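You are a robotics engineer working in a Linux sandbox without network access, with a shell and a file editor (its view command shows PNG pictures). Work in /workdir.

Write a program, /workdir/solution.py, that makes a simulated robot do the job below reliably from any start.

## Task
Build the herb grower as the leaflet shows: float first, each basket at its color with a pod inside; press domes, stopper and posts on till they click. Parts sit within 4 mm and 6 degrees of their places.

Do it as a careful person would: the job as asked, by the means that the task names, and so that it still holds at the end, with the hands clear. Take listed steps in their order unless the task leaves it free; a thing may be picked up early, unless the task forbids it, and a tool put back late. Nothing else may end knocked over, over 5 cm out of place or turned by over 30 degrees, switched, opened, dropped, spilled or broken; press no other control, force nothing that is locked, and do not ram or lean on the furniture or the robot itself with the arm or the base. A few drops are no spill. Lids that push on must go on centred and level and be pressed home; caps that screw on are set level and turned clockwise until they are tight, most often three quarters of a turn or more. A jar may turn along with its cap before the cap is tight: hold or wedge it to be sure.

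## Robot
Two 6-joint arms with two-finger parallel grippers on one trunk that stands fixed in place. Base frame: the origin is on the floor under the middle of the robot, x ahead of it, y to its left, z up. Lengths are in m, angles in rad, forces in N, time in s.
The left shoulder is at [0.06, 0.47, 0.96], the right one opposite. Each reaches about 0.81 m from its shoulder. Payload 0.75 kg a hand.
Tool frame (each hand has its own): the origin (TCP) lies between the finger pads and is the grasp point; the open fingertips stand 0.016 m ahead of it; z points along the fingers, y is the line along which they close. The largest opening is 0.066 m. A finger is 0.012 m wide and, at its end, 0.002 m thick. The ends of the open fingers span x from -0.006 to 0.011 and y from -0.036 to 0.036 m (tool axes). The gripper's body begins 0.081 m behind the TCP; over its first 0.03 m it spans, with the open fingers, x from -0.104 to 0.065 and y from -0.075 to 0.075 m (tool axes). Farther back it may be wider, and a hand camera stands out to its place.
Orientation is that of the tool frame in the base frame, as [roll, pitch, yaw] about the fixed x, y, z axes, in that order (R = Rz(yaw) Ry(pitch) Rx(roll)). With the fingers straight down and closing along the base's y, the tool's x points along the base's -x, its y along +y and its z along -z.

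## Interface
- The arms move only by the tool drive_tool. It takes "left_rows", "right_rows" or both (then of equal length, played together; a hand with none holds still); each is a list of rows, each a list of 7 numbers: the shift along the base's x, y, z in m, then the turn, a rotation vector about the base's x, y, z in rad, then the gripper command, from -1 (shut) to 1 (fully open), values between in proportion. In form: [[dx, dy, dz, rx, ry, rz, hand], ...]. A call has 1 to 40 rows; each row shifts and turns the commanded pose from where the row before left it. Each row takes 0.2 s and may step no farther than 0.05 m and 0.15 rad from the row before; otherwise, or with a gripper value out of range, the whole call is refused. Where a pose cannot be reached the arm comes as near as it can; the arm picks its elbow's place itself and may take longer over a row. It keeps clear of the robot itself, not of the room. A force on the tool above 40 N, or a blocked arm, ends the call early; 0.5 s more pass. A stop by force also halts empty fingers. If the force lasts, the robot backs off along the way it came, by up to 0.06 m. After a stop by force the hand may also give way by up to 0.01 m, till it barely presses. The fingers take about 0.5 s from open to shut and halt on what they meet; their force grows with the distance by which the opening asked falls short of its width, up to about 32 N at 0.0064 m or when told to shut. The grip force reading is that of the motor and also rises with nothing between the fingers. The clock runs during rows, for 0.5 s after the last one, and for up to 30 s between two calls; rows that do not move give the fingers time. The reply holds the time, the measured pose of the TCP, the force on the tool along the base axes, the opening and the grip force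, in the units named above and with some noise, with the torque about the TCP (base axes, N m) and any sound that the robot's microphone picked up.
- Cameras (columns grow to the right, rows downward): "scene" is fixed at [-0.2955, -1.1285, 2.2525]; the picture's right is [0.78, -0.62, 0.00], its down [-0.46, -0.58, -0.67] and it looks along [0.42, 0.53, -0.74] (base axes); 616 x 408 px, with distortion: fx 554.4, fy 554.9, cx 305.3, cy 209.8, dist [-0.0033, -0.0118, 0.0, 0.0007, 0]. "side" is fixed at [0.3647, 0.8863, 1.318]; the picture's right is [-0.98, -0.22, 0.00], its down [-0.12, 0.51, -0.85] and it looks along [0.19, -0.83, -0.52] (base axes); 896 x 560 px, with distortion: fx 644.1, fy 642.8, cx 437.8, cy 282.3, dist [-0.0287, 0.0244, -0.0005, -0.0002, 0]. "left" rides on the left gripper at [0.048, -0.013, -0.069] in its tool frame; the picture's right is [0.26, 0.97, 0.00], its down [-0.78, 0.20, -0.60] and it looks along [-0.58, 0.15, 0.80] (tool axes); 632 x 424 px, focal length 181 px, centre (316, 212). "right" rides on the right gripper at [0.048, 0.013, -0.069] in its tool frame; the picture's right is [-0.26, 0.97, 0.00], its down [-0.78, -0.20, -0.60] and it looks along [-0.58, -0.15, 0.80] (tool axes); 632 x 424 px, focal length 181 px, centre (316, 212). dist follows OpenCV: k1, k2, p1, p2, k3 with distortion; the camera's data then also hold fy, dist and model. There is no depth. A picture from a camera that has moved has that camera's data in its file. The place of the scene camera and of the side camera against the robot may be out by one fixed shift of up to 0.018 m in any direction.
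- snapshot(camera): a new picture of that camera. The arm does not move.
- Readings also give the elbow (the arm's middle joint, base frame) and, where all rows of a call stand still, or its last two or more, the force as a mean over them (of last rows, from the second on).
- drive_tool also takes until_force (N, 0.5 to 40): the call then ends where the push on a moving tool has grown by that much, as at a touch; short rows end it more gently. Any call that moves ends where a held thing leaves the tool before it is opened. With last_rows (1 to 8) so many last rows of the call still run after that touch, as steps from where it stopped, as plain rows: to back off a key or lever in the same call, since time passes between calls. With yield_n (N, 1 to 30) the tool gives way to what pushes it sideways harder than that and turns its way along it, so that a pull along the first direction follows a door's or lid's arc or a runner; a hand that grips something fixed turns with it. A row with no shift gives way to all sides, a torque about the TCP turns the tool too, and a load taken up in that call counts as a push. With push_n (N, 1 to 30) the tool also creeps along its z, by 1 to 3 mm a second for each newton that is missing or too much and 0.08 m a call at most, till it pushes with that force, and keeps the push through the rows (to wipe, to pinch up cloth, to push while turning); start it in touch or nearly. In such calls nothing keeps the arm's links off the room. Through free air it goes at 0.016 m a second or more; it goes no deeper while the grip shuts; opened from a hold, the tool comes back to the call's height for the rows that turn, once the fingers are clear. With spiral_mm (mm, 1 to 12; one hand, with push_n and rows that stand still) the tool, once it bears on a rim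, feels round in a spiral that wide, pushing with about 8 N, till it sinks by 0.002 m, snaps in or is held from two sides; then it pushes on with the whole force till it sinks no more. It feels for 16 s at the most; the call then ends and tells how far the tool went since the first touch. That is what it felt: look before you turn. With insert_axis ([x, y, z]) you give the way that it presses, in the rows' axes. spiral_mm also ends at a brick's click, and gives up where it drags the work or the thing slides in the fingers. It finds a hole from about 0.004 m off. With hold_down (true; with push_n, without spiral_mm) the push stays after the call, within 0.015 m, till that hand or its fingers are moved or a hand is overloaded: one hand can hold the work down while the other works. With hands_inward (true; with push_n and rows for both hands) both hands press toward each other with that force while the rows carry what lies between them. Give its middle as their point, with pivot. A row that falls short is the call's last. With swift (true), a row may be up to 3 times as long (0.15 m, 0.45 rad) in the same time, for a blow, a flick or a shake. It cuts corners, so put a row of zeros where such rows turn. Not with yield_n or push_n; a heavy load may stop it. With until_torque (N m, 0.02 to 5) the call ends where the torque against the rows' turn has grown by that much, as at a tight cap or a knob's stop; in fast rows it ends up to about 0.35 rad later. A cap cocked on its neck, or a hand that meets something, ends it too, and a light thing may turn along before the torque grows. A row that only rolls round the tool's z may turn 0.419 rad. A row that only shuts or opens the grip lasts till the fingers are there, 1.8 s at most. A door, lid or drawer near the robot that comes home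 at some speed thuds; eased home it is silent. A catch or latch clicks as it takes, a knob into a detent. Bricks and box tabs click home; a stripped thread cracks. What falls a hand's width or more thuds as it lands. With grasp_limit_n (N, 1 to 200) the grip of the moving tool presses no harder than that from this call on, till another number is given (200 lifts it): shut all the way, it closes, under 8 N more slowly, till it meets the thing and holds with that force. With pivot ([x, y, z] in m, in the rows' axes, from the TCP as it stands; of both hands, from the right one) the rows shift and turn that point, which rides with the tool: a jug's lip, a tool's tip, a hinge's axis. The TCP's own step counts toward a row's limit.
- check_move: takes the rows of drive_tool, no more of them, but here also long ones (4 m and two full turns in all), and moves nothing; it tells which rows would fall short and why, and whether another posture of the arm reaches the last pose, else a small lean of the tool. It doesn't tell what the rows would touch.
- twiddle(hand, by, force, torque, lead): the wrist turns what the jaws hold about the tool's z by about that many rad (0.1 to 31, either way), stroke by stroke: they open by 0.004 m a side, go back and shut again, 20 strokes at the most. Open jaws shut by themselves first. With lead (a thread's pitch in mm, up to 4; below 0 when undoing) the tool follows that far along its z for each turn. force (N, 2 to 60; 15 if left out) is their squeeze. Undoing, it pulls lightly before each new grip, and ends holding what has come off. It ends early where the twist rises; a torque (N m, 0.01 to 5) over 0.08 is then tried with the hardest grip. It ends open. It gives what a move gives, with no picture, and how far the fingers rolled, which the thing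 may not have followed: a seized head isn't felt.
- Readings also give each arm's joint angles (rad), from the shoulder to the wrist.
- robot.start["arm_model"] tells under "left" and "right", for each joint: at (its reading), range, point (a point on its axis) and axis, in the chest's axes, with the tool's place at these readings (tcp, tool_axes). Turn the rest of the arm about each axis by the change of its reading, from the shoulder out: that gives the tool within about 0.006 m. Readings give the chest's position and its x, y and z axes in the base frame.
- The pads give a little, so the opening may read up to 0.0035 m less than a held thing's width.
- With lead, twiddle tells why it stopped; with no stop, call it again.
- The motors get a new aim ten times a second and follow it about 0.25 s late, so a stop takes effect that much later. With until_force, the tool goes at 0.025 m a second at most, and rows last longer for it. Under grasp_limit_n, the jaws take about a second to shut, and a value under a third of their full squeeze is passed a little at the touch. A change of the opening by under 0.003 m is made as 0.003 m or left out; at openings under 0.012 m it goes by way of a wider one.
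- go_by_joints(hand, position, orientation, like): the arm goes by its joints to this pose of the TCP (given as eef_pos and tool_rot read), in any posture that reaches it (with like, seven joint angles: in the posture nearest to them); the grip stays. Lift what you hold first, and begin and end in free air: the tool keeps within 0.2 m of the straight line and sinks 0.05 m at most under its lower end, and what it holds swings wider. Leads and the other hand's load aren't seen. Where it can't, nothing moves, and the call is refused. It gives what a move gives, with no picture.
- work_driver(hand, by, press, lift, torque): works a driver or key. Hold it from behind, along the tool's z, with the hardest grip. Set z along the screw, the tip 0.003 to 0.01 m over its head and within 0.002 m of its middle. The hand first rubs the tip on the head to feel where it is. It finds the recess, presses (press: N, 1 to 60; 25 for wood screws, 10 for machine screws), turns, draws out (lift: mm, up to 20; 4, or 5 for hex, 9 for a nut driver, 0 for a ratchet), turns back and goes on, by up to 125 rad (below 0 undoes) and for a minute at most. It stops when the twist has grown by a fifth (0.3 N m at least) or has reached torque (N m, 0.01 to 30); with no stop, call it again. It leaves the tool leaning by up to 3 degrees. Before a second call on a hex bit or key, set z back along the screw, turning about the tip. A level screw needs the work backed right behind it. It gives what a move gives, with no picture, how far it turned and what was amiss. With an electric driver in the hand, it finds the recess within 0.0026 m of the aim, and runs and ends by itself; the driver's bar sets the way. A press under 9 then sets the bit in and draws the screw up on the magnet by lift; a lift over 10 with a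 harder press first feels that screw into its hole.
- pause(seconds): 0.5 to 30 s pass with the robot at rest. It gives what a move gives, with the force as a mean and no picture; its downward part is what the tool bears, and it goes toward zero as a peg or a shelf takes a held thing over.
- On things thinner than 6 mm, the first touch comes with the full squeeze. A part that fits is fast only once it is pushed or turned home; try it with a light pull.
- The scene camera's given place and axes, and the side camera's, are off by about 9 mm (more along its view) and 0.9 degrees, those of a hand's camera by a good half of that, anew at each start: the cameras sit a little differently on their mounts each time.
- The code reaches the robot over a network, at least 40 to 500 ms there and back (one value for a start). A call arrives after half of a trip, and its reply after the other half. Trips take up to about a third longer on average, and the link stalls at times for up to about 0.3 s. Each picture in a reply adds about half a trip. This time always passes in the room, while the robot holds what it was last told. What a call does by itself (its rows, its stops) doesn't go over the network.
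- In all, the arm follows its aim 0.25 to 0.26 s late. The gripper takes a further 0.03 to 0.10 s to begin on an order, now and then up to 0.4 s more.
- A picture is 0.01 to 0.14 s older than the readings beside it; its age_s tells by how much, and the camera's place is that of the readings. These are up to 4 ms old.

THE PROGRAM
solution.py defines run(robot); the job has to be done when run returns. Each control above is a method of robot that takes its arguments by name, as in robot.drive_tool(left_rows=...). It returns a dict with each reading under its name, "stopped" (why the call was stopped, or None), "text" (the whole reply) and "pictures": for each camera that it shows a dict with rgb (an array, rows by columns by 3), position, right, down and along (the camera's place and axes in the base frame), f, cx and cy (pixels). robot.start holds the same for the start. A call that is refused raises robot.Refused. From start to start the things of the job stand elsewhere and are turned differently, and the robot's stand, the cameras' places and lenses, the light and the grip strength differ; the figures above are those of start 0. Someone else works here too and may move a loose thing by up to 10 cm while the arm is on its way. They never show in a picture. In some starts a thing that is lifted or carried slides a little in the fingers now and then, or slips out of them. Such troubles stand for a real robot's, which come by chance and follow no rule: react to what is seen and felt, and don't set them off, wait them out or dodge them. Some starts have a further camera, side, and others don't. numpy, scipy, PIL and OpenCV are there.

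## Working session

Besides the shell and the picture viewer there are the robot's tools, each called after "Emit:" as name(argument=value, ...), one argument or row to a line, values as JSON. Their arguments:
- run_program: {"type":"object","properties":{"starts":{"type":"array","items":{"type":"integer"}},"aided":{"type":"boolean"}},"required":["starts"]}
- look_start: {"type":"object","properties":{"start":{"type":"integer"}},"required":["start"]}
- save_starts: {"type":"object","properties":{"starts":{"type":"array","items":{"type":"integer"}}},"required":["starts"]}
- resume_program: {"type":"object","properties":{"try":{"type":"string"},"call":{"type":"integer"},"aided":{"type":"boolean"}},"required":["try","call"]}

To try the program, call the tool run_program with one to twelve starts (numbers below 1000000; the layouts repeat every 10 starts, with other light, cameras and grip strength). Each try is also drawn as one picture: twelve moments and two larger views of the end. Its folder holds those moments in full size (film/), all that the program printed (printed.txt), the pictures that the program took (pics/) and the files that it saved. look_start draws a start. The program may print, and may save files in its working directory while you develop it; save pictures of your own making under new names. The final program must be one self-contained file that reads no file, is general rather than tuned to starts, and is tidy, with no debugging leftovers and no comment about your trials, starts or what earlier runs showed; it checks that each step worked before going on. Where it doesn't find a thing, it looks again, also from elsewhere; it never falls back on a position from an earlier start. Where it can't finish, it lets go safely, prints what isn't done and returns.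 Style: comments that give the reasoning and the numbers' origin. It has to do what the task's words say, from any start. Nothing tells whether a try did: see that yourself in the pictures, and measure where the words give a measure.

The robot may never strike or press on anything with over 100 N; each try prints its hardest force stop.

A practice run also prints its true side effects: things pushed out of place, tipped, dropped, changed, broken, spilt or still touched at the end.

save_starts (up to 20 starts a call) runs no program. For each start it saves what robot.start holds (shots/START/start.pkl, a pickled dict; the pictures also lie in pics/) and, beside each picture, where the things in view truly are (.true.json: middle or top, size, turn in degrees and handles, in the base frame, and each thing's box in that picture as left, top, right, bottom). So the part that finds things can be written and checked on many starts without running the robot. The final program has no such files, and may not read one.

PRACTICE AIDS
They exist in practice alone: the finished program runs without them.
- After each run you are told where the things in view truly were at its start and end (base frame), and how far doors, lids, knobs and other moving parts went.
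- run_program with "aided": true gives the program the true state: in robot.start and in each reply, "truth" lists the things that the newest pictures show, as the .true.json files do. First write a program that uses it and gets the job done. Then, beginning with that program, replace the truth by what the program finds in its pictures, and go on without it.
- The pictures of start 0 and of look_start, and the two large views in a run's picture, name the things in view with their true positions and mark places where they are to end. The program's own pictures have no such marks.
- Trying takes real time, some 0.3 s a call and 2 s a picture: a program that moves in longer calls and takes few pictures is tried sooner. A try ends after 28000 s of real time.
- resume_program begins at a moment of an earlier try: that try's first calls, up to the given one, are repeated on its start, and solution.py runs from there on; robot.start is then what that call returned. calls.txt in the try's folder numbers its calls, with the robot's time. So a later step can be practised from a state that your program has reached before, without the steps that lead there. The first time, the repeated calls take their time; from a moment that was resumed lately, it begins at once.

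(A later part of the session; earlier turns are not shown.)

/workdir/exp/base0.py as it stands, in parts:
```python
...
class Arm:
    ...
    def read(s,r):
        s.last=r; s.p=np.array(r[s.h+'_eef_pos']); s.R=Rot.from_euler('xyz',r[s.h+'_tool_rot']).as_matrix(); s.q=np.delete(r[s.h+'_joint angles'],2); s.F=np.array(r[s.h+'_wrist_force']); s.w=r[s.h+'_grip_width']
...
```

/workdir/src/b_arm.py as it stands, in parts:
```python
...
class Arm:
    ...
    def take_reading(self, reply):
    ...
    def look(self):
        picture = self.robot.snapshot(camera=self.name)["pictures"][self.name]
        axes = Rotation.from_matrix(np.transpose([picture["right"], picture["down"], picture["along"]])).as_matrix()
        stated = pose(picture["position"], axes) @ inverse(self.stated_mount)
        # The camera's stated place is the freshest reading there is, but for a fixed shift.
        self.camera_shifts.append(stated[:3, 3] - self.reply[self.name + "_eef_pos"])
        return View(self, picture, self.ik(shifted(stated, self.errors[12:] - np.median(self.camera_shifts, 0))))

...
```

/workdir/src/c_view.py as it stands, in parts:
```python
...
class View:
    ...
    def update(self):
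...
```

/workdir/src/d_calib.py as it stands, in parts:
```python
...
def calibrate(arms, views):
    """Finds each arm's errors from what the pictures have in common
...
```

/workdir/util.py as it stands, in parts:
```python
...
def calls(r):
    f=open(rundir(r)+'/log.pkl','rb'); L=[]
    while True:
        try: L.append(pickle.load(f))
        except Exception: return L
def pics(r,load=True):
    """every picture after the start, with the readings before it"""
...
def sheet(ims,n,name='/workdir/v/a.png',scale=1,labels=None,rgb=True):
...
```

```bash
cd /workdir; cat src/f_room.py src/dev_log.py
```

```text
# ---------------------------------------------------------------- moving among things

TABLE = 0.74                # the worktop's nominal height; it is measured again after the survey
HEADINGS = np.arange(-180, 180, 15) * DEG


def hand_spheres(opening, side):
    """The hand as spheres in the tool frame (rows of x, y, z and radius), from its outline in pictures."""
    rows = []
    for z in (15, 12, 8, 3, -3, -10, -19, -30, -44, -61):
        radius = np.interp(z, (-72, -40, 16), (12, 9.5, 1))
        back, front = np.interp(z, (-40, 16), (-27, -4.5)), np.interp(z, (-40, 16), (28, 6.5))
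        rows += [(x, y * (opening / MM / 2 + radius), z, radius)
                 for x in np.linspace(back + radius, front - radius, 3) for y in (1, -1)]
    rows += [(x, y, -85, 14) for x in (-10, 13) for y in range(-63, 64, 21)]            # the fingers' rail
    rows += [(52, -13 * side, -80, 18), (35, -13 * side, -100, 20)]                     # camera
    rows += [(x, y, -115, 24) for x in (-102, -80, -50) for y in (-8, 8)]               # bracket
    rows += [(-15, 0, z, 32) for z in (-120, -150, -180, -205)]                         # motor and wrist
    return np.array(rows) * MM


class Room:
    """What stands on the table, and the ways round it."""

    def __init__(self):
        self.table = TABLE
        self.things = []
        self.clutter = None     # corners seen on whatever else is there, such as the leaflet

    def distance(self, points, without=(), table=True):
        """Distances from points to the nearest thing, good up to 5 cm."""
        flat = points.reshape(-1, 3)
        distance = flat[:, 2] - self.table if table else np.ones(len(flat))
        for thing in self.things:
            if thing not in without:
                near = norm(flat - thing.middle) < thing.shape.radius + 0.05
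                if near.any():
                    distance[near] = np.minimum(distance[near], thing.distance(flat[near], 0.05))
        if self.clutter:
            distance = np.minimum(distance, self.clutter.query(flat, distance_upper_bound=0.08)[0] - 0.02)
        return distance.reshape(points.shape[:-1])

    def clearance(self, arm, q, opening, without=(), loaded=False, table=True):
        """The least distance of the arm, and if loaded of what it holds, from all else."""
        T, joints, _ = arm.links(q)
        spheres = hand_spheres(opening, arm.side)
        if loaded and arm.held:
            spheres = np.vstack([spheres, np.c_[carry(arm.hold, arm.held.shape.skin), 0 * arm.held.shape.skin[:, 0]]])
        share = np.linspace(0, 1, 6)[:, None]
        forearm = joints[..., 2:3, :] * share + joints[..., 3:4, :] * (1 - share)
        points = np.concatenate([carry(T, spheres[:, :3]), forearm], -2)
        return (self.distance(points, [*without, arm.held], table) - np.r_[spheres[:, 3], [0.035] * 6]).min(-1)

    def way(self, arm, goal, opening):
        """Paths from where the arm is to joint angles: the shortest that keeps 15 mm from everything.
        Where it must, the hand rises, and draws in toward the shoulder to be able to."""
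        def raised(q, height, inward):
            T = arm.fk(q)
            home = unit((arm.shoulder - T[:3, 3]) * [1, 1, 0])
            options = arm.ik(shifted(T, max(0, height - T[2, 3]) * UP + home * (inward + np.arange(0, 0.2, 0.01))[:, None]))
            return options[np.argmax(arm.slack(options) > 0)]

        ends = self.clearance(arm, np.array([arm.q, goal]), opening, loaded=True)
        best, best_score = None, -np.inf
        for inward, height in itertools.product((0, 0.06, 0.14), self.table + np.arange(0, 0.38, 0.04)):
            up, down = raised(arm.q, height, inward), raised(goal, height, inward)
            paths = [arm.line(arm.fk(up)), arm.swing(down, up), arm.line(arm.fk(goal), arm.fk(down))]
            q = np.vstack(paths)
            if arm.slack(q).min() < min(0, arm.slack(arm.q)) - 0.03 or np.abs(np.diff(q, axis=0)).max() > 0.2:
                continue
            # Near its ends a way need not be freer than they are.
            tcp = arm.fk(q)[:, :3, 3]
            wanted = np.minimum(15 * MM, (ends - 1.5 * MM + 0.2 * norm(tcp[:, None] - tcp[[0, -1]])).min(1))
            spare = min(0, (self.clearance(arm, q, opening, loaded=True) - wanted).min())
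            score = 100 * spare - norm(np.diff(tcp, axis=0)).sum()
            if score > best_score:
                best, best_score, best_spare = [path for path in paths if len(path) > 1] or paths[-1:], score, spare
            if spare == 0:
                break
        if best is None or best_spare < -6 * MM:
            raise Trouble(f"there is no free way for the {arm.name} arm")
        return best

    def travel(self, arm, target):
        paths = self.way(arm, arm.ik(target), arm.opening)
        stop = arm.follow(*paths, pace=0.03 if arm.held else 0.045)
        if stop:
            raise Trouble(f"the {arm.name} arm was stopped on its way ({stop})")

    def lookouts(self, arm, point, distance):
        """Tool poses that show a point in the clear top of the picture from about a distance."""
        heading, tilt, far = (a.ravel() for a in np.meshgrid(HEADINGS, np.arange(-15, 50, 15) * DEG, distance * np.array([1, 1.3])))
        R = tool_axes(heading, tilt)
        sight = R @ arm.stated_mount[:3, :3] @ unit(np.array([0, -0.62, 1]))
        T = pose(point - far[:, None] * sight - R @ arm.stated_mount[:3, 3], R)
        keep = arm.slack(arm.ik(T)) > 0.03
        keep[keep] = self.clearance(arm, arm.ik(T[keep]), arm.opening, loaded=True) > 0.025
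        return T[keep], sight[keep], far[keep]

    def look_at(self, arm, point, distance=0.2, earlier=()):
        """A picture of a point, from a side that the earlier pictures did not show."""
        T, sight, far = self.lookouts(arm, point, distance)
        if not len(T):
            raise Trouble(f"the {arm.name} hand cannot look there")
        score = -0.12 * np.abs(arm.ik(T) - arm.q).max(-1) - 3 * far - 0.3 * norm(sight[:, :2])
        if earlier:
            score += np.min([norm(sight - unit(point - view.eye)) + 0.15 * norm(T[:, :3, 0] - view.tool[:3, 0])
                             for view in earlier], axis=0)
        self.travel(arm, T[score.argmax()])
        return arm.look()
import pickle as _pickle, time as _time
class Log:
    def __init__(s,robot):
        s.r=robot; s.start=robot.start; s.Refused=robot.Refused; s.f=open('log.pkl','wb'); s.n=0; s.put('start',{},robot.start)
    def put(s,name,kw,r):
        r=dict(r); r['pictures']={c:{k:v for k,v in p.items() if k!='rgb'} for c,p in r.get('pictures',{}).items()}; r['wall']=_time.time(); r['cpu']=_time.process_time()
        _pickle.dump((name,kw,r),s.f); s.f.flush()
    def __getattr__(s,name):
        def f(**kw):
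            r=getattr(s.r,name)(**kw); s.n+=1; s.put(name,kw,r); return r
        return f
np.set_printoptions(precision=2,suppress=True,linewidth=220)
```

```bash
cd /workdir; cat dev/core.py dev/per.py dev/rect.py dev/mkset.py dev/sv.py util.py; sed -n '/^def run/,$p' solution.py; ls runs/006_start0 runs/006_start0/pics | head -30; du -sh runs; df -h /workdir
```

```text
import sys,glob,pickle,os,time
sys.path.insert(0,'/workdir')
def load(*names):
    return ''.join(open(f'/workdir/src/{n}.py').read() for n in names)
class FakeRobot:
    def __init__(s,start): s.start=start
def replay(G,d):
    """arms and all hand views of a logged run; G = globals with the program loaded"""
    import util
    L=util.calls(d); R=FakeRobot(L[0][2]); arms={h:G['Arm'](R,h) for h in('left','right')}; V=[]
    for p in util.pics(d):
        if p['cam'] not in arms: continue
        a=arms[p['cam']]; a.take_reading(p['read']); R.snapshot=lambda camera,p=p:{'pictures':{camera:p}}
        v=a.look(); v.call=p['call']; v.truth=p['truth']; V.append(v)
    return list(arms.values()),V,L
def calibrated(G,d,name='cal.pkl'):
    if '/' not in d: d='/workdir/runs/'+d
    arms,V,L=replay(G,d); C=pickle.load(open(d+'/'+name,'rb'))
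    for a in arms:
        if a.name in C: a.offsets,a.mount=C[a.name]
    for v in V: v.update()
    T={}
    for t in L[0][2].get('truth',[]): T.setdefault(t['name'],[]).append(t)
    return arms,V,T
from rect import *
exec(load('c_shape','c_parts','c_view','e_fit'))
def draw(v,things,others=(),k=3,box=None,found=False):
    im=cv2.resize(v.rgb,None,fx=k,fy=k,interpolation=cv2.INTER_CUBIC); im=(255*(im/255.)**.8).astype(np.uint8)
    cs,_=cv2.findContours(cv2.resize(v.clear,None,fx=k,fy=k,interpolation=0),cv2.RETR_LIST,1); cv2.drawContours(im,cs,-1,(255,0,255),1)
    for t in things:
        p,n=v.edges(t,[*things,*others])
        if len(p)==0: continue
        uv=v.project(p)[0]; off,sure,sc=v.steps_near(p,n,1)
        for a,o,s in zip(uv,off,sure): cv2.circle(im,tuple(np.int32((a+.5)*k*8-4)),8,(0,255,0) if abs(o)<1 and s>.5 else (255,255,0) if s>.5 else (0,200,255),-1,cv2.LINE_AA,3)
    if box is not None:
        t=things[0] if box is True else box; b=t.shape.box; c=carry(t.pose,np.array(list(itertools.product(*b.T)))); uv=v.project(c)[0]
        lo=np.clip(uv.min(0)-8,0,[600,400]).astype(int)*k; hi=np.clip(uv.max(0)+8,20,[632,424]).astype(int)*k; im=im[lo[1]:hi[1],lo[0]:hi[0]]
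    return im
def tiles(ims,n,size=320,labels=None,name='/workdir/v/a.png'):
    sheet([cv2.resize(i,None,fx=size/max(i.shape[:2]),fy=size/max(i.shape[:2]),interpolation=cv2.INTER_AREA) if i.size else np.zeros((9,9,3),np.uint8) for i in ims],n,labels=labels,name=name)
SH={'stoneware trough':TROUGH,'level float':FLOAT,'planting deck':DECK,'lamp bar':LAMP,'peat pod':POD,'humidity dome':DOME}
def truth_things(T,G=np.array([3.5,1.7,0.5])*MM):
    out=[]
    for n,L in T.items():
        for t in L:
            s=SH.get(n,BASKET)
            if t['tilt']>10: continue
            out.append(Thing(n,s,shifted(tp(t),G+UP*.006*(s is DECK))))
    return out
def S(p=3,z=None,tilt=0.5,yaw=2): return np.diag([p*MM,p*MM,(z or p)*MM,tilt*DEG,tilt*DEG,yaw*DEG])
from core import *
from util import *
exec(load('a_head','b_arm','c_view','d_calib'))
def rect(v,F,xs,ys,k=4,grid=10,gamma=1):
    X,Y=np.meshgrid(np.arange(xs[0],xs[1],1/k),np.arange(ys[1],ys[0],-1/k)); uv,z=v.project(carry(F,np.stack([X,Y,0*X],-1).reshape(-1,3)*MM)); uv=uv.reshape(X.shape+(2,)).astype(np.float32)
    im=cv2.remap(v.rgb,uv[...,0],uv[...,1],cv2.INTER_CUBIC); im=(255*(im/255.)**gamma).astype(np.uint8); o=im.copy()
    for x in range(-(-xs[0]//grid)*grid,xs[1],grid):
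        cv2.line(o,(int((x-xs[0])*k),0),(int((x-xs[0])*k),9999),(0,255,255) if x else (255,0,255),1)
    for y in range(-(-ys[0]//grid)*grid,ys[1],grid):
        cv2.line(o,(0,int((ys[1]-y)*k)),(9999,int((ys[1]-y)*k)),(0,255,255) if y else (255,0,255),1)
    im=cv2.addWeighted(im,.72,o,.28,0)
    for x in range(-(-xs[0]//grid)*grid,xs[1],grid):
        if x%(2*grid)==0: cv2.putText(im,str(x),(int((x-xs[0])*k)-10,im.shape[0]-3),0,.4,(0,255,0),1)
    for y in range(-(-ys[0]//grid)*grid,ys[1],grid):
        cv2.putText(im,str(y),(1,int((ys[1]-y)*k)+4),0,.4,(0,255,0),1)
    return im
def tp(t,foot=True):
    c=list(t['centre']); c[2]=t['foot_top_z'][0] if foot else c[2]
    return pose(c,turn(2,t['yaw']*DEG))
def best(V,p,n,lo=0):
    out=[]
    for v in V:
        uv,z=v.project(np.array([p])); u,w=uv[0]
        if z[0]>0.03 and 40<u<590 and 15<w<(150 if abs(u-316)>50 else 230): out.append((norm(v.camera[:3,3]-p),len(out),v))
    return [o[2] for o in sorted(out)[lo:lo+n]]
def side(v,T):
    d=unit((v.camera[:3,3]-T[:3,3])-T[:3,2]*((v.camera[:3,3]-T[:3,3])@T[:3,2])); x=np.cross(T[:3,2],d)
    return pose(T[:3,3],np.c_[x,T[:3,2],d])
# calibrates logged runs with all their pictures and stores the result
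from core import *
from util import *
exec(load('a_head','b_arm','c_view','d_calib'))
np.set_printoptions(precision=1)
for d in sys.argv[1:]:
    arms,V,L=replay(globals(),d); arms=[a for a in arms if any(v.arm is a for v in V)]
    t=time.time(); X,e=calibrate(arms,V[:70]); print(d,len(V),len(X),e,time.time()-t)
    for a in arms: print('    ',a.offsets*1000,gap(a.stated_mount,a.mount)*1000)
    pickle.dump({a.name:(a.offsets,a.mount) for a in arms},open(d+'/cal.pkl','wb'))
from core import *
exec(load('a_head','b_arm','c_shape','c_parts','c_view','f_room'))
np.set_printoptions(precision=2,suppress=True,linewidth=200)
R=FakeRobot(pickle.load(open('/workdir/shots/0/start.pkl','rb')))
S={'left':[(0.52,0.44,0,10,0),(0.52,0.47,-60,5,0),(0.56,0.45,-115,15,0),(0.56,0.40,-160,-15,0),(0.58,0.40,65,15,0),(0.62,0.36,-20,30,0),(0.53,0.20,-80,25,0),(0.52,0.12,-35,25,0),(0.46,0.14,35,10,0),(0.48,0.24,-130,10,0)],
'right':[(0.50,-0.30,0,10,0),(0.55,-0.30,75,15,0),(0.52,-0.26,130,5,0),(0.55,-0.32,170,-20,0),(0.66,-0.30,20,35,0),(0.52,-0.28,-50,10,0),(0.54,-0.14,40,25,0),(0.45,-0.12,-15,15,0),(0.46,-0.10,105,15,0),(0.50,0.04,55,40,0)]}
for h in S:
    a=Arm(R,h)
    for x,y,hd,t,_ in S[h]:
        Rm=tool_axes(hd*DEG,t*DEG); sight=Rm@a.stated_mount[:3,:3]@unit(np.array([0,-.62,1])); e=Rm@a.stated_mount[:3,3]; z=1.0 if h=='left' else 0.97
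        far=(z+e[2]-.76)/-sight[2]; T=pose(np.array([x,y,.76])-far*sight-e,Rm); q=a.ik(T); print(h,T[:3,3],hd,t,round(far,2),q,a.slack(q).round(2))
print(len(hand_spheres(.03,1)),[len(s.skin) for s in (TROUGH,DECK,LAMP,BASKET,POD,DOME,POST,FLOAT)])
import pickle,glob,cv2,numpy as np,re,os
from scipy.spatial.transform import Rotation as Rot
np.set_printoptions(precision=4,suppress=True,linewidth=200)
def rundir(r):
    return r if '/' in str(r) else glob.glob(f'/workdir/runs/{int(r):03d}_*')[0]
def calls(r):
    f=open(rundir(r)+'/log.pkl','rb'); L=[]
    while True:
        try: L.append(pickle.load(f))
        except Exception: return L
def pics(r,load=True):
    """every picture after the start, with the readings before it"""
    d=rundir(r); files=sorted([f for f in glob.glob(d+'/pics/*.png') if not os.path.basename(f).startswith('000_')],key=lambda f:int(os.path.basename(f).split('_')[0]))
    out=[];last=None;k=0
    for i,(name,kw,rep) in enumerate(calls(r)):
        if 'left_eef_pos' in rep: last=rep
        if name=='snapshot':
            c=kw['camera']; p=dict(rep['pictures'][c]); p['cam']=c; p['file']=files[k]; k+=1; p['call']=i
            assert p['file'].endswith(c+'.png')
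            if load: p['rgb']=cv2.imread(p['file'])[...,::-1].copy()
            p['read']=last; p['truth']=rep.get('truth'); out.append(p)
    return out
def sheet(ims,n,name='/workdir/v/a.png',scale=1,labels=None,rgb=True):
    ims=[cv2.resize(np.ascontiguousarray(i[...,::-1] if rgb else i),None,fx=scale,fy=scale,interpolation=cv2.INTER_CUBIC if scale>1 else cv2.INTER_AREA) for i in ims]
    h=max(i.shape[0] for i in ims);w=max(i.shape[1] for i in ims)
    S=np.zeros((h*((len(ims)+n-1)//n),w*n,3),np.uint8)
    for k,i in enumerate(ims):
        if labels is not None: cv2.putText(i,str(labels[k]),(3,16),0,0.55,(0,255,255),2)
        S[k//n*h:k//n*h+i.shape[0],k%n*w:k%n*w+i.shape[1]]=i
    cv2.imwrite(name,S)
def run(robot):
    robot=Log(robot); out=open('out.txt','w'); rng=np.random.default_rng(1)
    T={t['name']:np.array(t['centre']) for t in robot.start['truth']}; off=(T['planting deck']-[0.571,0.437,0.761])*[1,1,0]
    arms=[Arm(robot,n) for n in('left','right')]
    def go(a,p,h,t,tag):
        X=pose(p,tool_axes(h,t)); q=a.ik(X)
        if a.slack(q)<0: print('skip',tag,p,q,file=out); return False
        a.follow(a.swing(q)); print(tag,a.name,gap(X,a.tool)*1000,(a.q-q)*1000,a.drag,file=out); return X
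    def park(a): go(a,[0.28,0.56*a.side,1.08],0.3*a.side,0,'park')
    for a in arms:
        a.follow(a.line(shifted(a.tool,UP*max(0,1.04-a.tcp[2])))); park(a)
    for a in arms:
        for x,y,z,h,t in SURVEY:
            if go(a,[x,y*a.side,z],h*DEG*a.side,t*DEG,'survey') is not False: a.look()
        if a.side>0:
            L=[([0.42,0.42,1.0],0,0.1),([0.48,0.43,0.84],0,0),([0.62,0.44,0.84],0.3,0.3),([0.55,0.44,0.86],-1.4,0.1),([0.42,0.42,1.0],0,0.1),([0.42,0.1,1.0],0,0.1),([0.43,0.08,0.87],-0.5,0.2),([0.53,0.06,0.87],-0.3,0.45),([0.48,0.05,0.88],0.7,0.2),([0.42,0.1,1.0],0,0.1)]
        else:
            L=[([0.42,-0.3,0.97],0,0.1),([0.46,-0.3,0.87],0,0),([0.56,-0.3,0.87],0.9,0.1),([0.67,-0.3,0.88],0.2,0.5),([0.55,-0.2,0.88],0.6,0.3),([0.45,-0.15,0.88],1.2,0.1),([0.42,-0.3,0.97],0,0.1)]
        for p,h,t in L:
            X=go(a,p+off,h,t,'near')
            if X is False: continue
            a.look()
            if p[2]<0.9:
                for k in range(4):
                    Y=shifted(X,rng.normal(size=3)*0.002*(k>0)+(k==3)*np.array([0,0,-0.02])); q=a.ik(Y); d=a.drag.copy(); dq=q-a.q
                    a.follow(a.line(Y),pace=0.004); print('   fine',k,gap(Y,a.tool)*1000,(a.q-q)*1000,'dq',dq*1000,'rev',(d*a.drag<0)*1,file=out)
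                a.look(); a.follow(a.line(X))
        park(a)
runs/006_start0:
cal.pkl
calls.txt
film
film.png
log.pkl
out.txt
pics
printed.txt
solution.py

runs/006_start0/pics:
000_left.json
000_left.png
000_right.json
000_right.png
000_scene.json
000_scene.png
000_side.json
000_side.png
008_left.json
008_left.png
010_left.json
010_left.png
013_left.json
013_left.png
015_left.json
015_left.png
018_left.json
018_left.png
180M	runs
Filesystem      Size  Used Avail Use% Mounted on
/dev/vda        252G  1.7G   80G   3% /
```

View /workdir/start0/pics/000_scene.png

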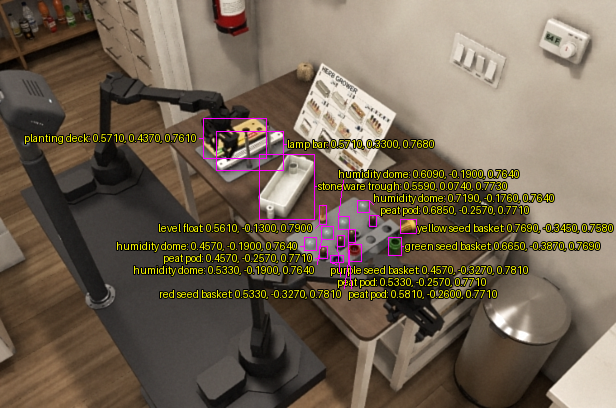

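View /workdir/start0/pics/000_side.png

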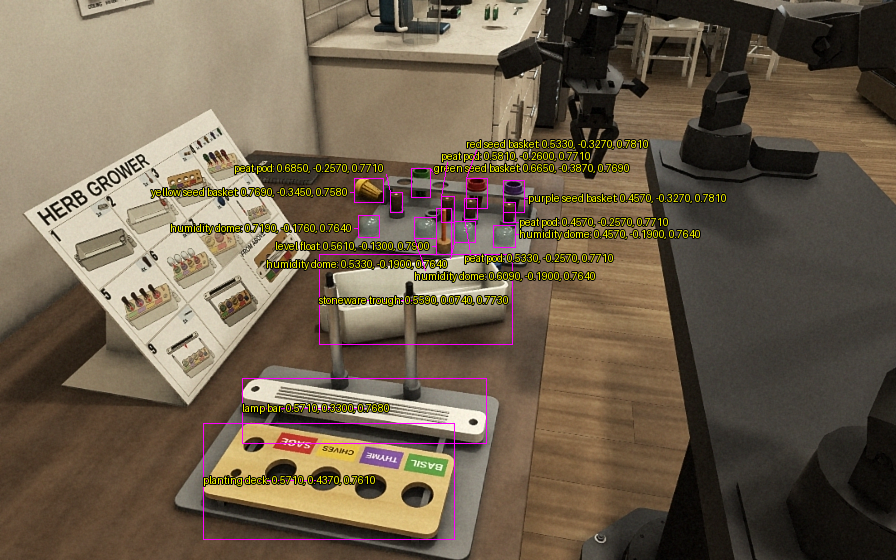

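```bash
cd /workdir; cat > dev/core.py <<'E'
import sys,glob,pickle,os,time
sys.path.insert(0,'/workdir')
def load(*names):
    return ''.join(open(f'/workdir/src/{n}.py').read() for n in names)
class FakeRobot:
    def __init__(s,start): s.start=start
def rd(d):
    return d if '/' in d else '/workdir/runs/'+d
def replay(G,d,upto=10**9):
    """arms and all hand views of a logged run; G = globals with the program loaded"""
    import util
    d=rd(d); L=util.calls(d); R=FakeRobot(L[0][2]); arms={h:G['Arm'](R,h) for h in('left','right')}; V=[]
    for p in util.pics(d,upto=upto):
        if p['cam'] not in arms: continue
        a=arms[p['cam']]; a.take_reading(p['read']); R.snapshot=lambda camera,p=p:{'pictures':{camera:p}}
        v=a.look(); v.call=p['call']; v.truth=p['truth']; V.append(v)
    return list(arms.values()),V,L
def calibrated(G,d,name='cal.pkl',upto=10**9):
    d=rd(d)
    arms,V,L=replay(G,d,upto); C=pickle.load(open(d+'/'+name,'rb'))
    for a in arms:
        if a.name in C: a.errors,a.doubt=C[a.name]
    for v in V: v.update()
    T={}
    for t in L[0][2].get('truth',[]): T.setdefault(t['name'],[]).append(t)
    G['CLOUD']=C.get('cloud')
    return arms,V,T
E
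cat > dev/mkset.py <<'E'
# calibrates logged runs with all their pictures and stores the result
from core import *
from util import *
exec(load('a_head','b_arm','c_view','d_calib'))
np.set_printoptions(precision=1)
N=int(os.environ.get('N',70)); name=os.environ.get('NAME','cal.pkl')
for d in sys.argv[1:]:
    arms,V,L=replay(globals(),d,N); arms=[a for a in arms if any(v.arm is a for v in V)]
    t=time.time(); X,e=calibrate(arms,V[:N]); print(d,len(V),len(X),e,time.time()-t)
    for a in arms: print('    ',a.errors*1000)
    pickle.dump({'cloud':X,**{a.name:(a.errors,a.doubt) for a in arms}},open(rd(d)+'/'+name,'wb'))
E
python - <<'E'
import re
s=open('/workdir/util.py').read()
s=s.replace("def pics(r,load=True):","def pics(r,load=True,upto=10**9):").replace("        if name=='snapshot':\n","        if name=='snapshot':\n            if k>=upto: break\n")
open('/workdir/util.py','w').write(s)
E
cd dev; python mkset.py 006_start0 006_start1 006_start2 006_start8; cd ..; cat tab.py; python tab.py | head -120
```

```text
006_start0 46 421 0.15223130801095386 9.750362396240234
     [ -7.   -6.4   4.2  12.6 -17.2  72.1  -8.7   6.5   9.7   5.9  -4.3  -1.4   0.3   0.6   0.5]
     [  3.2  -1.2  -6.3   2.8 -20.7 -12.8  -4.4   3.2   2.9   3.1   4.3  -0.5  -0.3  -0.6  -0.5]
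006_start1 46 261 0.1696749366120719 9.82073974609375
     [-8.4 -8.6  1.5 20.6  2.6 24.7  4.7 -1.1  0.5  6.7  0.9 -0.4  0.3 -0.7  1. ]
     [  1.4  -5.2  -4.5  -6.4  -3.5 -27.6   8.9   6.5  -1.2   3.   -1.2  -0.7  -0.3   0.7  -1. ]
006_start2 42 390 0.15916527468640274 7.916231155395508
     [ 15.2  -3.1   0.9 -57.1 -17.6  53.8  -1.   -1.   -0.8   0.6   4.   -0.7  -0.8  -0.2  -0.2]
     [-11.2  -0.1  -9.1  41.2  -4.6  -1.3  -5.4   2.1  -8.    3.9   6.9  -0.3   0.8   0.2   0.2]
006_start8 48 332 0.18627899026837372 13.480103731155396
     [  1.8  -0.1   1.6 -11.1  -3.4 -14.6  -2.5   0.    5.3  -5.3  -2.3   0.3   0.3  -0.1  -0.8]
     [ 11.6   3.7  -2.4 -27.  -11.3 -29.1  -1.6   4.5   4.1   5.5   1.2  -0.8  -0.3   0.1   0.8]
import json,glob,sys,pickle
for i in [int(a) for a in sys.argv[1:]]:
    T={}
    for f in glob.glob(f'shots/{i}/pics/*.true.json'):
        for t in json.load(open(f))['things']:
            T[(t['name'],tuple(t['centre']))]=t
    d=pickle.load(open(f'shots/{i}/start.pkl','rb'))
    print('== start',i, d['left_eef_pos'],d['right_eef_pos'],list(d['pictures']), d['pictures']['scene']['position'])
    for k in sorted(T):
        t=T[k]; print('  ',t['name'].ljust(20),t['centre'],t['size'] if i==0 else '','yaw',t['yaw'],'tilt',t['tilt'],t['foot_top_z'],{a:b for a,b in t.items() if a not in('name','centre','size','yaw','tilt','foot_top_z','box')} or '')
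```

```bash
cd /workdir; python - <<'E'
import json,glob,pickle
for i in range(10):
    T={}
    for f in glob.glob(f'shots/{i}/pics/*.true.json'):
        for t in json.load(open(f))['things']:
            T[(t['name'],tuple(t['centre']))]=t
    d=pickle.load(open(f'shots/{i}/start.pkl','rb'))
    print('==',i,[round(x,2) for x in d['left_eef_pos']],[round(x,2) for x in d['right_eef_pos']],list(d['pictures']))
    s=''
    for k in sorted(T):
        t=T[k]; n=t['name'].split(); n=n[0] if 'basket' in t['name'] else n[-1]
        s+=f" {n}({t['centre'][0]:.3f},{t['centre'][1]:.3f},{t['foot_top_z'][0]:.3f}"+(f",t{t['tilt']:.0f}" if t['tilt']>3 else '')+(f",y{t['yaw']:.0f}" if n in('deck','bar','trough') else '')+')'
    print(s)
E
```

```text
== 0 [0.33, 0.12, 1.04] [0.3, -0.74, 1.1] ['scene', 'right', 'left', 'side']
 green(0.665,-0.387,0.740) dome(0.457,-0.190,0.748) dome(0.533,-0.190,0.748) dome(0.609,-0.190,0.748) dome(0.719,-0.176,0.748) bar(0.571,0.330,0.760,y0) float(0.561,-0.130,0.748) pod(0.457,-0.257,0.748) pod(0.533,-0.257,0.748) pod(0.581,-0.260,0.748) pod(0.685,-0.257,0.748) deck(0.571,0.437,0.754,y0) purple(0.457,-0.327,0.752) red(0.533,-0.327,0.752) trough(0.559,0.074,0.740,y27) yellow(0.769,-0.345,0.722,t77)
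== 1 [0.34, 0.09, 0.97] [0.35, -0.23, 1.06] ['scene', 'right', 'left', 'side']
 green(0.609,-0.347,0.752) dome(0.457,-0.210,0.748) dome(0.533,-0.210,0.748) dome(0.609,-0.210,0.748) dome(0.685,-0.210,0.748) bar(0.571,0.330,0.760,y0) float(0.620,-0.147,0.748) pod(0.412,-0.271,0.748) pod(0.496,-0.291,0.748) pod(0.609,-0.277,0.748) pod(0.724,-0.280,0.748) deck(0.571,0.437,0.754,y0) purple(0.457,-0.347,0.752) red(0.533,-0.347,0.752) trough(0.497,0.064,0.740,y-37) yellow(0.685,-0.347,0.752)
== 2 [0.35, 0.06, 0.97] [0.27, -0.77, 1.01] ['scene', 'right', 'left', 'side']
 green(0.659,-0.397,0.752) dome(0.501,-0.282,0.748) dome(0.583,-0.260,0.748) dome(0.659,-0.260,0.748) dome(0.736,-0.283,0.748) bar(0.626,0.282,0.760,y1) float(0.649,-0.194,0.748) pod(0.535,-0.359,0.748) pod(0.583,-0.327,0.748) pod(0.627,-0.319,0.748) pod(0.761,-0.341,0.748) deck(0.623,0.389,0.754,y1) purple(0.418,-0.379,0.721,t84) red(0.583,-0.397,0.752) trough(0.572,0.001,0.740,y-133) yellow(0.735,-0.397,0.752)
== 3 [0.31, 0.18, 1.1] [0.33, -0.12, 1.05] ['scene', 'right', 'left', 'side']
 green(0.587,-0.251,0.752) dome(0.380,-0.122,0.748) dome(0.502,-0.119,0.748) dome(0.559,-0.093,0.748) dome(0.653,-0.109,0.748) bar(0.521,0.430,0.760,y0) float(0.612,-0.057,0.748) pod(0.385,-0.190,0.748) pod(0.452,-0.134,0.748) pod(0.582,-0.181,0.748) pod(0.658,-0.176,0.748) deck(0.521,0.537,0.754,y0) purple(0.436,-0.261,0.752) red(0.511,-0.256,0.752) trough(0.491,0.167,0.740,y-140) yellow(0.663,-0.245,0.752)
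== 4 [0.39, 0.16, 0.97] [0.32, -0.14, 1.0] ['scene', 'right', 'left', 'side']
 green(0.609,-0.247,0.752) dome(0.400,-0.114,0.738,t23) dome(0.553,-0.092,0.748) dome(0.609,-0.110,0.748) dome(0.685,-0.110,0.748) bar(0.571,0.430,0.760,y0) float(0.591,-0.038,0.748) pod(0.422,-0.195,0.748) pod(0.533,-0.177,0.748) pod(0.585,-0.188,0.748) pod(0.685,-0.177,0.748) deck(0.571,0.537,0.754,y0) purple(0.457,-0.247,0.752) red(0.533,-0.247,0.752) trough(0.538,0.169,0.740,y-151) yellow(0.780,-0.281,0.721,t77)
== 5 [0.32, 0.15, 1.03] [0.35, -0.69, 0.97] ['scene', 'right', 'left', 'side']
 green(0.613,-0.252,0.752) dome(0.427,-0.083,0.748) dome(0.536,-0.115,0.748) dome(0.612,-0.115,0.748) dome(0.688,-0.115,0.748) bar(0.571,0.430,0.760,y0) float(0.650,-0.060,0.748) pod(0.488,-0.181,0.748) pod(0.537,-0.182,0.748) pod(0.613,-0.182,0.748) pod(0.689,-0.182,0.748) deck(0.571,0.537,0.754,y0) purple(0.461,-0.252,0.752) red(0.537,-0.252,0.752) trough(0.591,0.194,0.740,y-157) yellow(0.689,-0.252,0.752)
== 6 [0.44, 0.31, 1.02] [0.34, -0.1, 1.01] ['scene', 'right', 'left', 'side']
 green(0.563,-0.203,0.752) dome(0.380,-0.080,0.748) dome(0.485,-0.067,0.748) dome(0.561,-0.066,0.748) dome(0.653,-0.034,0.748) bar(0.528,0.482,0.760,y4) float(0.558,-0.005,0.748) pod(0.383,-0.147,0.748) pod(0.486,-0.134,0.748) pod(0.562,-0.133,0.748) pod(0.638,-0.132,0.748) deck(0.520,0.589,0.754,y4) purple(0.411,-0.205,0.752) red(0.487,-0.204,0.752) trough(0.551,0.208,0.740,y-132) yellow(0.639,-0.202,0.752)
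== 7 [0.36, 0.21, 1.05] [0.37, -0.66, 0.96] ['scene', 'right', 'left', 'side']
 green(0.559,-0.202,0.752) dome(0.349,-0.073,0.738,t20) dome(0.484,-0.065,0.748) dome(0.560,-0.065,0.748) dome(0.661,-0.036,0.748) bar(0.524,0.481,0.760,y1) float(0.562,0.067,0.734,t90) pod(0.409,-0.056,0.748) pod(0.457,-0.121,0.748) pod(0.511,-0.125,0.748) pod(0.668,-0.141,0.748) deck(0.522,0.588,0.754,y1) purple(0.407,-0.201,0.752) red(0.483,-0.202,0.752) trough(0.502,0.202,0.740,y-26) yellow(0.727,-0.263,0.721,t77)
== 8 [0.31, 0.17, 1.1] [0.36, -0.67, 0.96] ['scene', 'right', 'left', 'side']
 green(0.559,-0.197,0.752) dome(0.393,-0.064,0.748) dome(0.483,-0.060,0.748) dome(0.559,-0.060,0.748) dome(0.634,-0.080,0.748) bar(0.521,0.480,0.760,y0) float(0.564,0.014,0.748) pod(0.407,-0.127,0.748) pod(0.516,-0.128,0.748) pod(0.559,-0.127,0.748) pod(0.626,-0.154,0.748) deck(0.521,0.587,0.754,y0) purple(0.407,-0.197,0.752) red(0.483,-0.197,0.752) trough(0.550,0.199,0.740,y-175) yellow(0.686,-0.279,0.725,t77)
== 9 [0.28, 0.07, 1.05] [0.34, -0.24, 1.01] ['scene', 'right', 'left', 'side']
 green(0.602,-0.355,0.752) dome(0.467,-0.226,0.748) dome(0.529,-0.216,0.748) dome(0.605,-0.218,0.748) dome(0.681,-0.219,0.748) bar(0.571,0.330,0.760,y0) float(0.581,-0.145,0.748) pod(0.451,-0.282,0.748) pod(0.527,-0.283,0.748) pod(0.603,-0.285,0.748) pod(0.714,-0.306,0.748) deck(0.571,0.437,0.754,y0) purple(0.450,-0.352,0.752) red(0.526,-0.353,0.752) trough(0.489,0.088,0.740,y44) yellow(0.756,-0.324,0.723,t77)
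```

```bash
cd /workdir; python - <<'E'
import cv2,numpy as np
from util import *
ims=[]
for i in range(10):
    im=cv2.imread(f'shots/{i}/pics/000_scene.png'); print(im.shape); ims.append(im[...,::-1])
sheet(ims,3,labels=list(range(10)),scale=1)
E
```

```text
(408, 616, 3)
(408, 616, 3)
(408, 616, 3)
(408, 616, 3)
(408, 616, 3)
(408, 616, 3)
(408, 616, 3)
(408, 616, 3)
(408, 616, 3)
(408, 616, 3)
```

```bash
cd /workdir; ls -la v/a.png runs; git status 2>/dev/null | head -3
```

```text
-rw-r--r--  1 agent agent 3887153 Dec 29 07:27 v/a.png

runs:
total 40
drwxr-xr-x 10 agent agent 4096 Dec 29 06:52 .
drwxr-xr-x 10 agent agent 4096 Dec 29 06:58 ..
drwxr-xr-x  4 agent agent 4096 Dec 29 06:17 002_start0
drwxr-xr-x  4 agent agent 4096 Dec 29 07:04 003_start0
drwxr-xr-x  4 agent agent 4096 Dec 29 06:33 004_start0
drwxr-xr-x  4 agent agent 4096 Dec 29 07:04 005_start0
drwxr-xr-x  4 agent agent 4096 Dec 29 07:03 006_start0
drwxr-xr-x  4 agent agent 4096 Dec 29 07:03 006_start1
drwxr-xr-x  4 agent agent 4096 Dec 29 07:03 006_start2
drwxr-xr-x  4 agent agent 4096 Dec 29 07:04 006_start8
```

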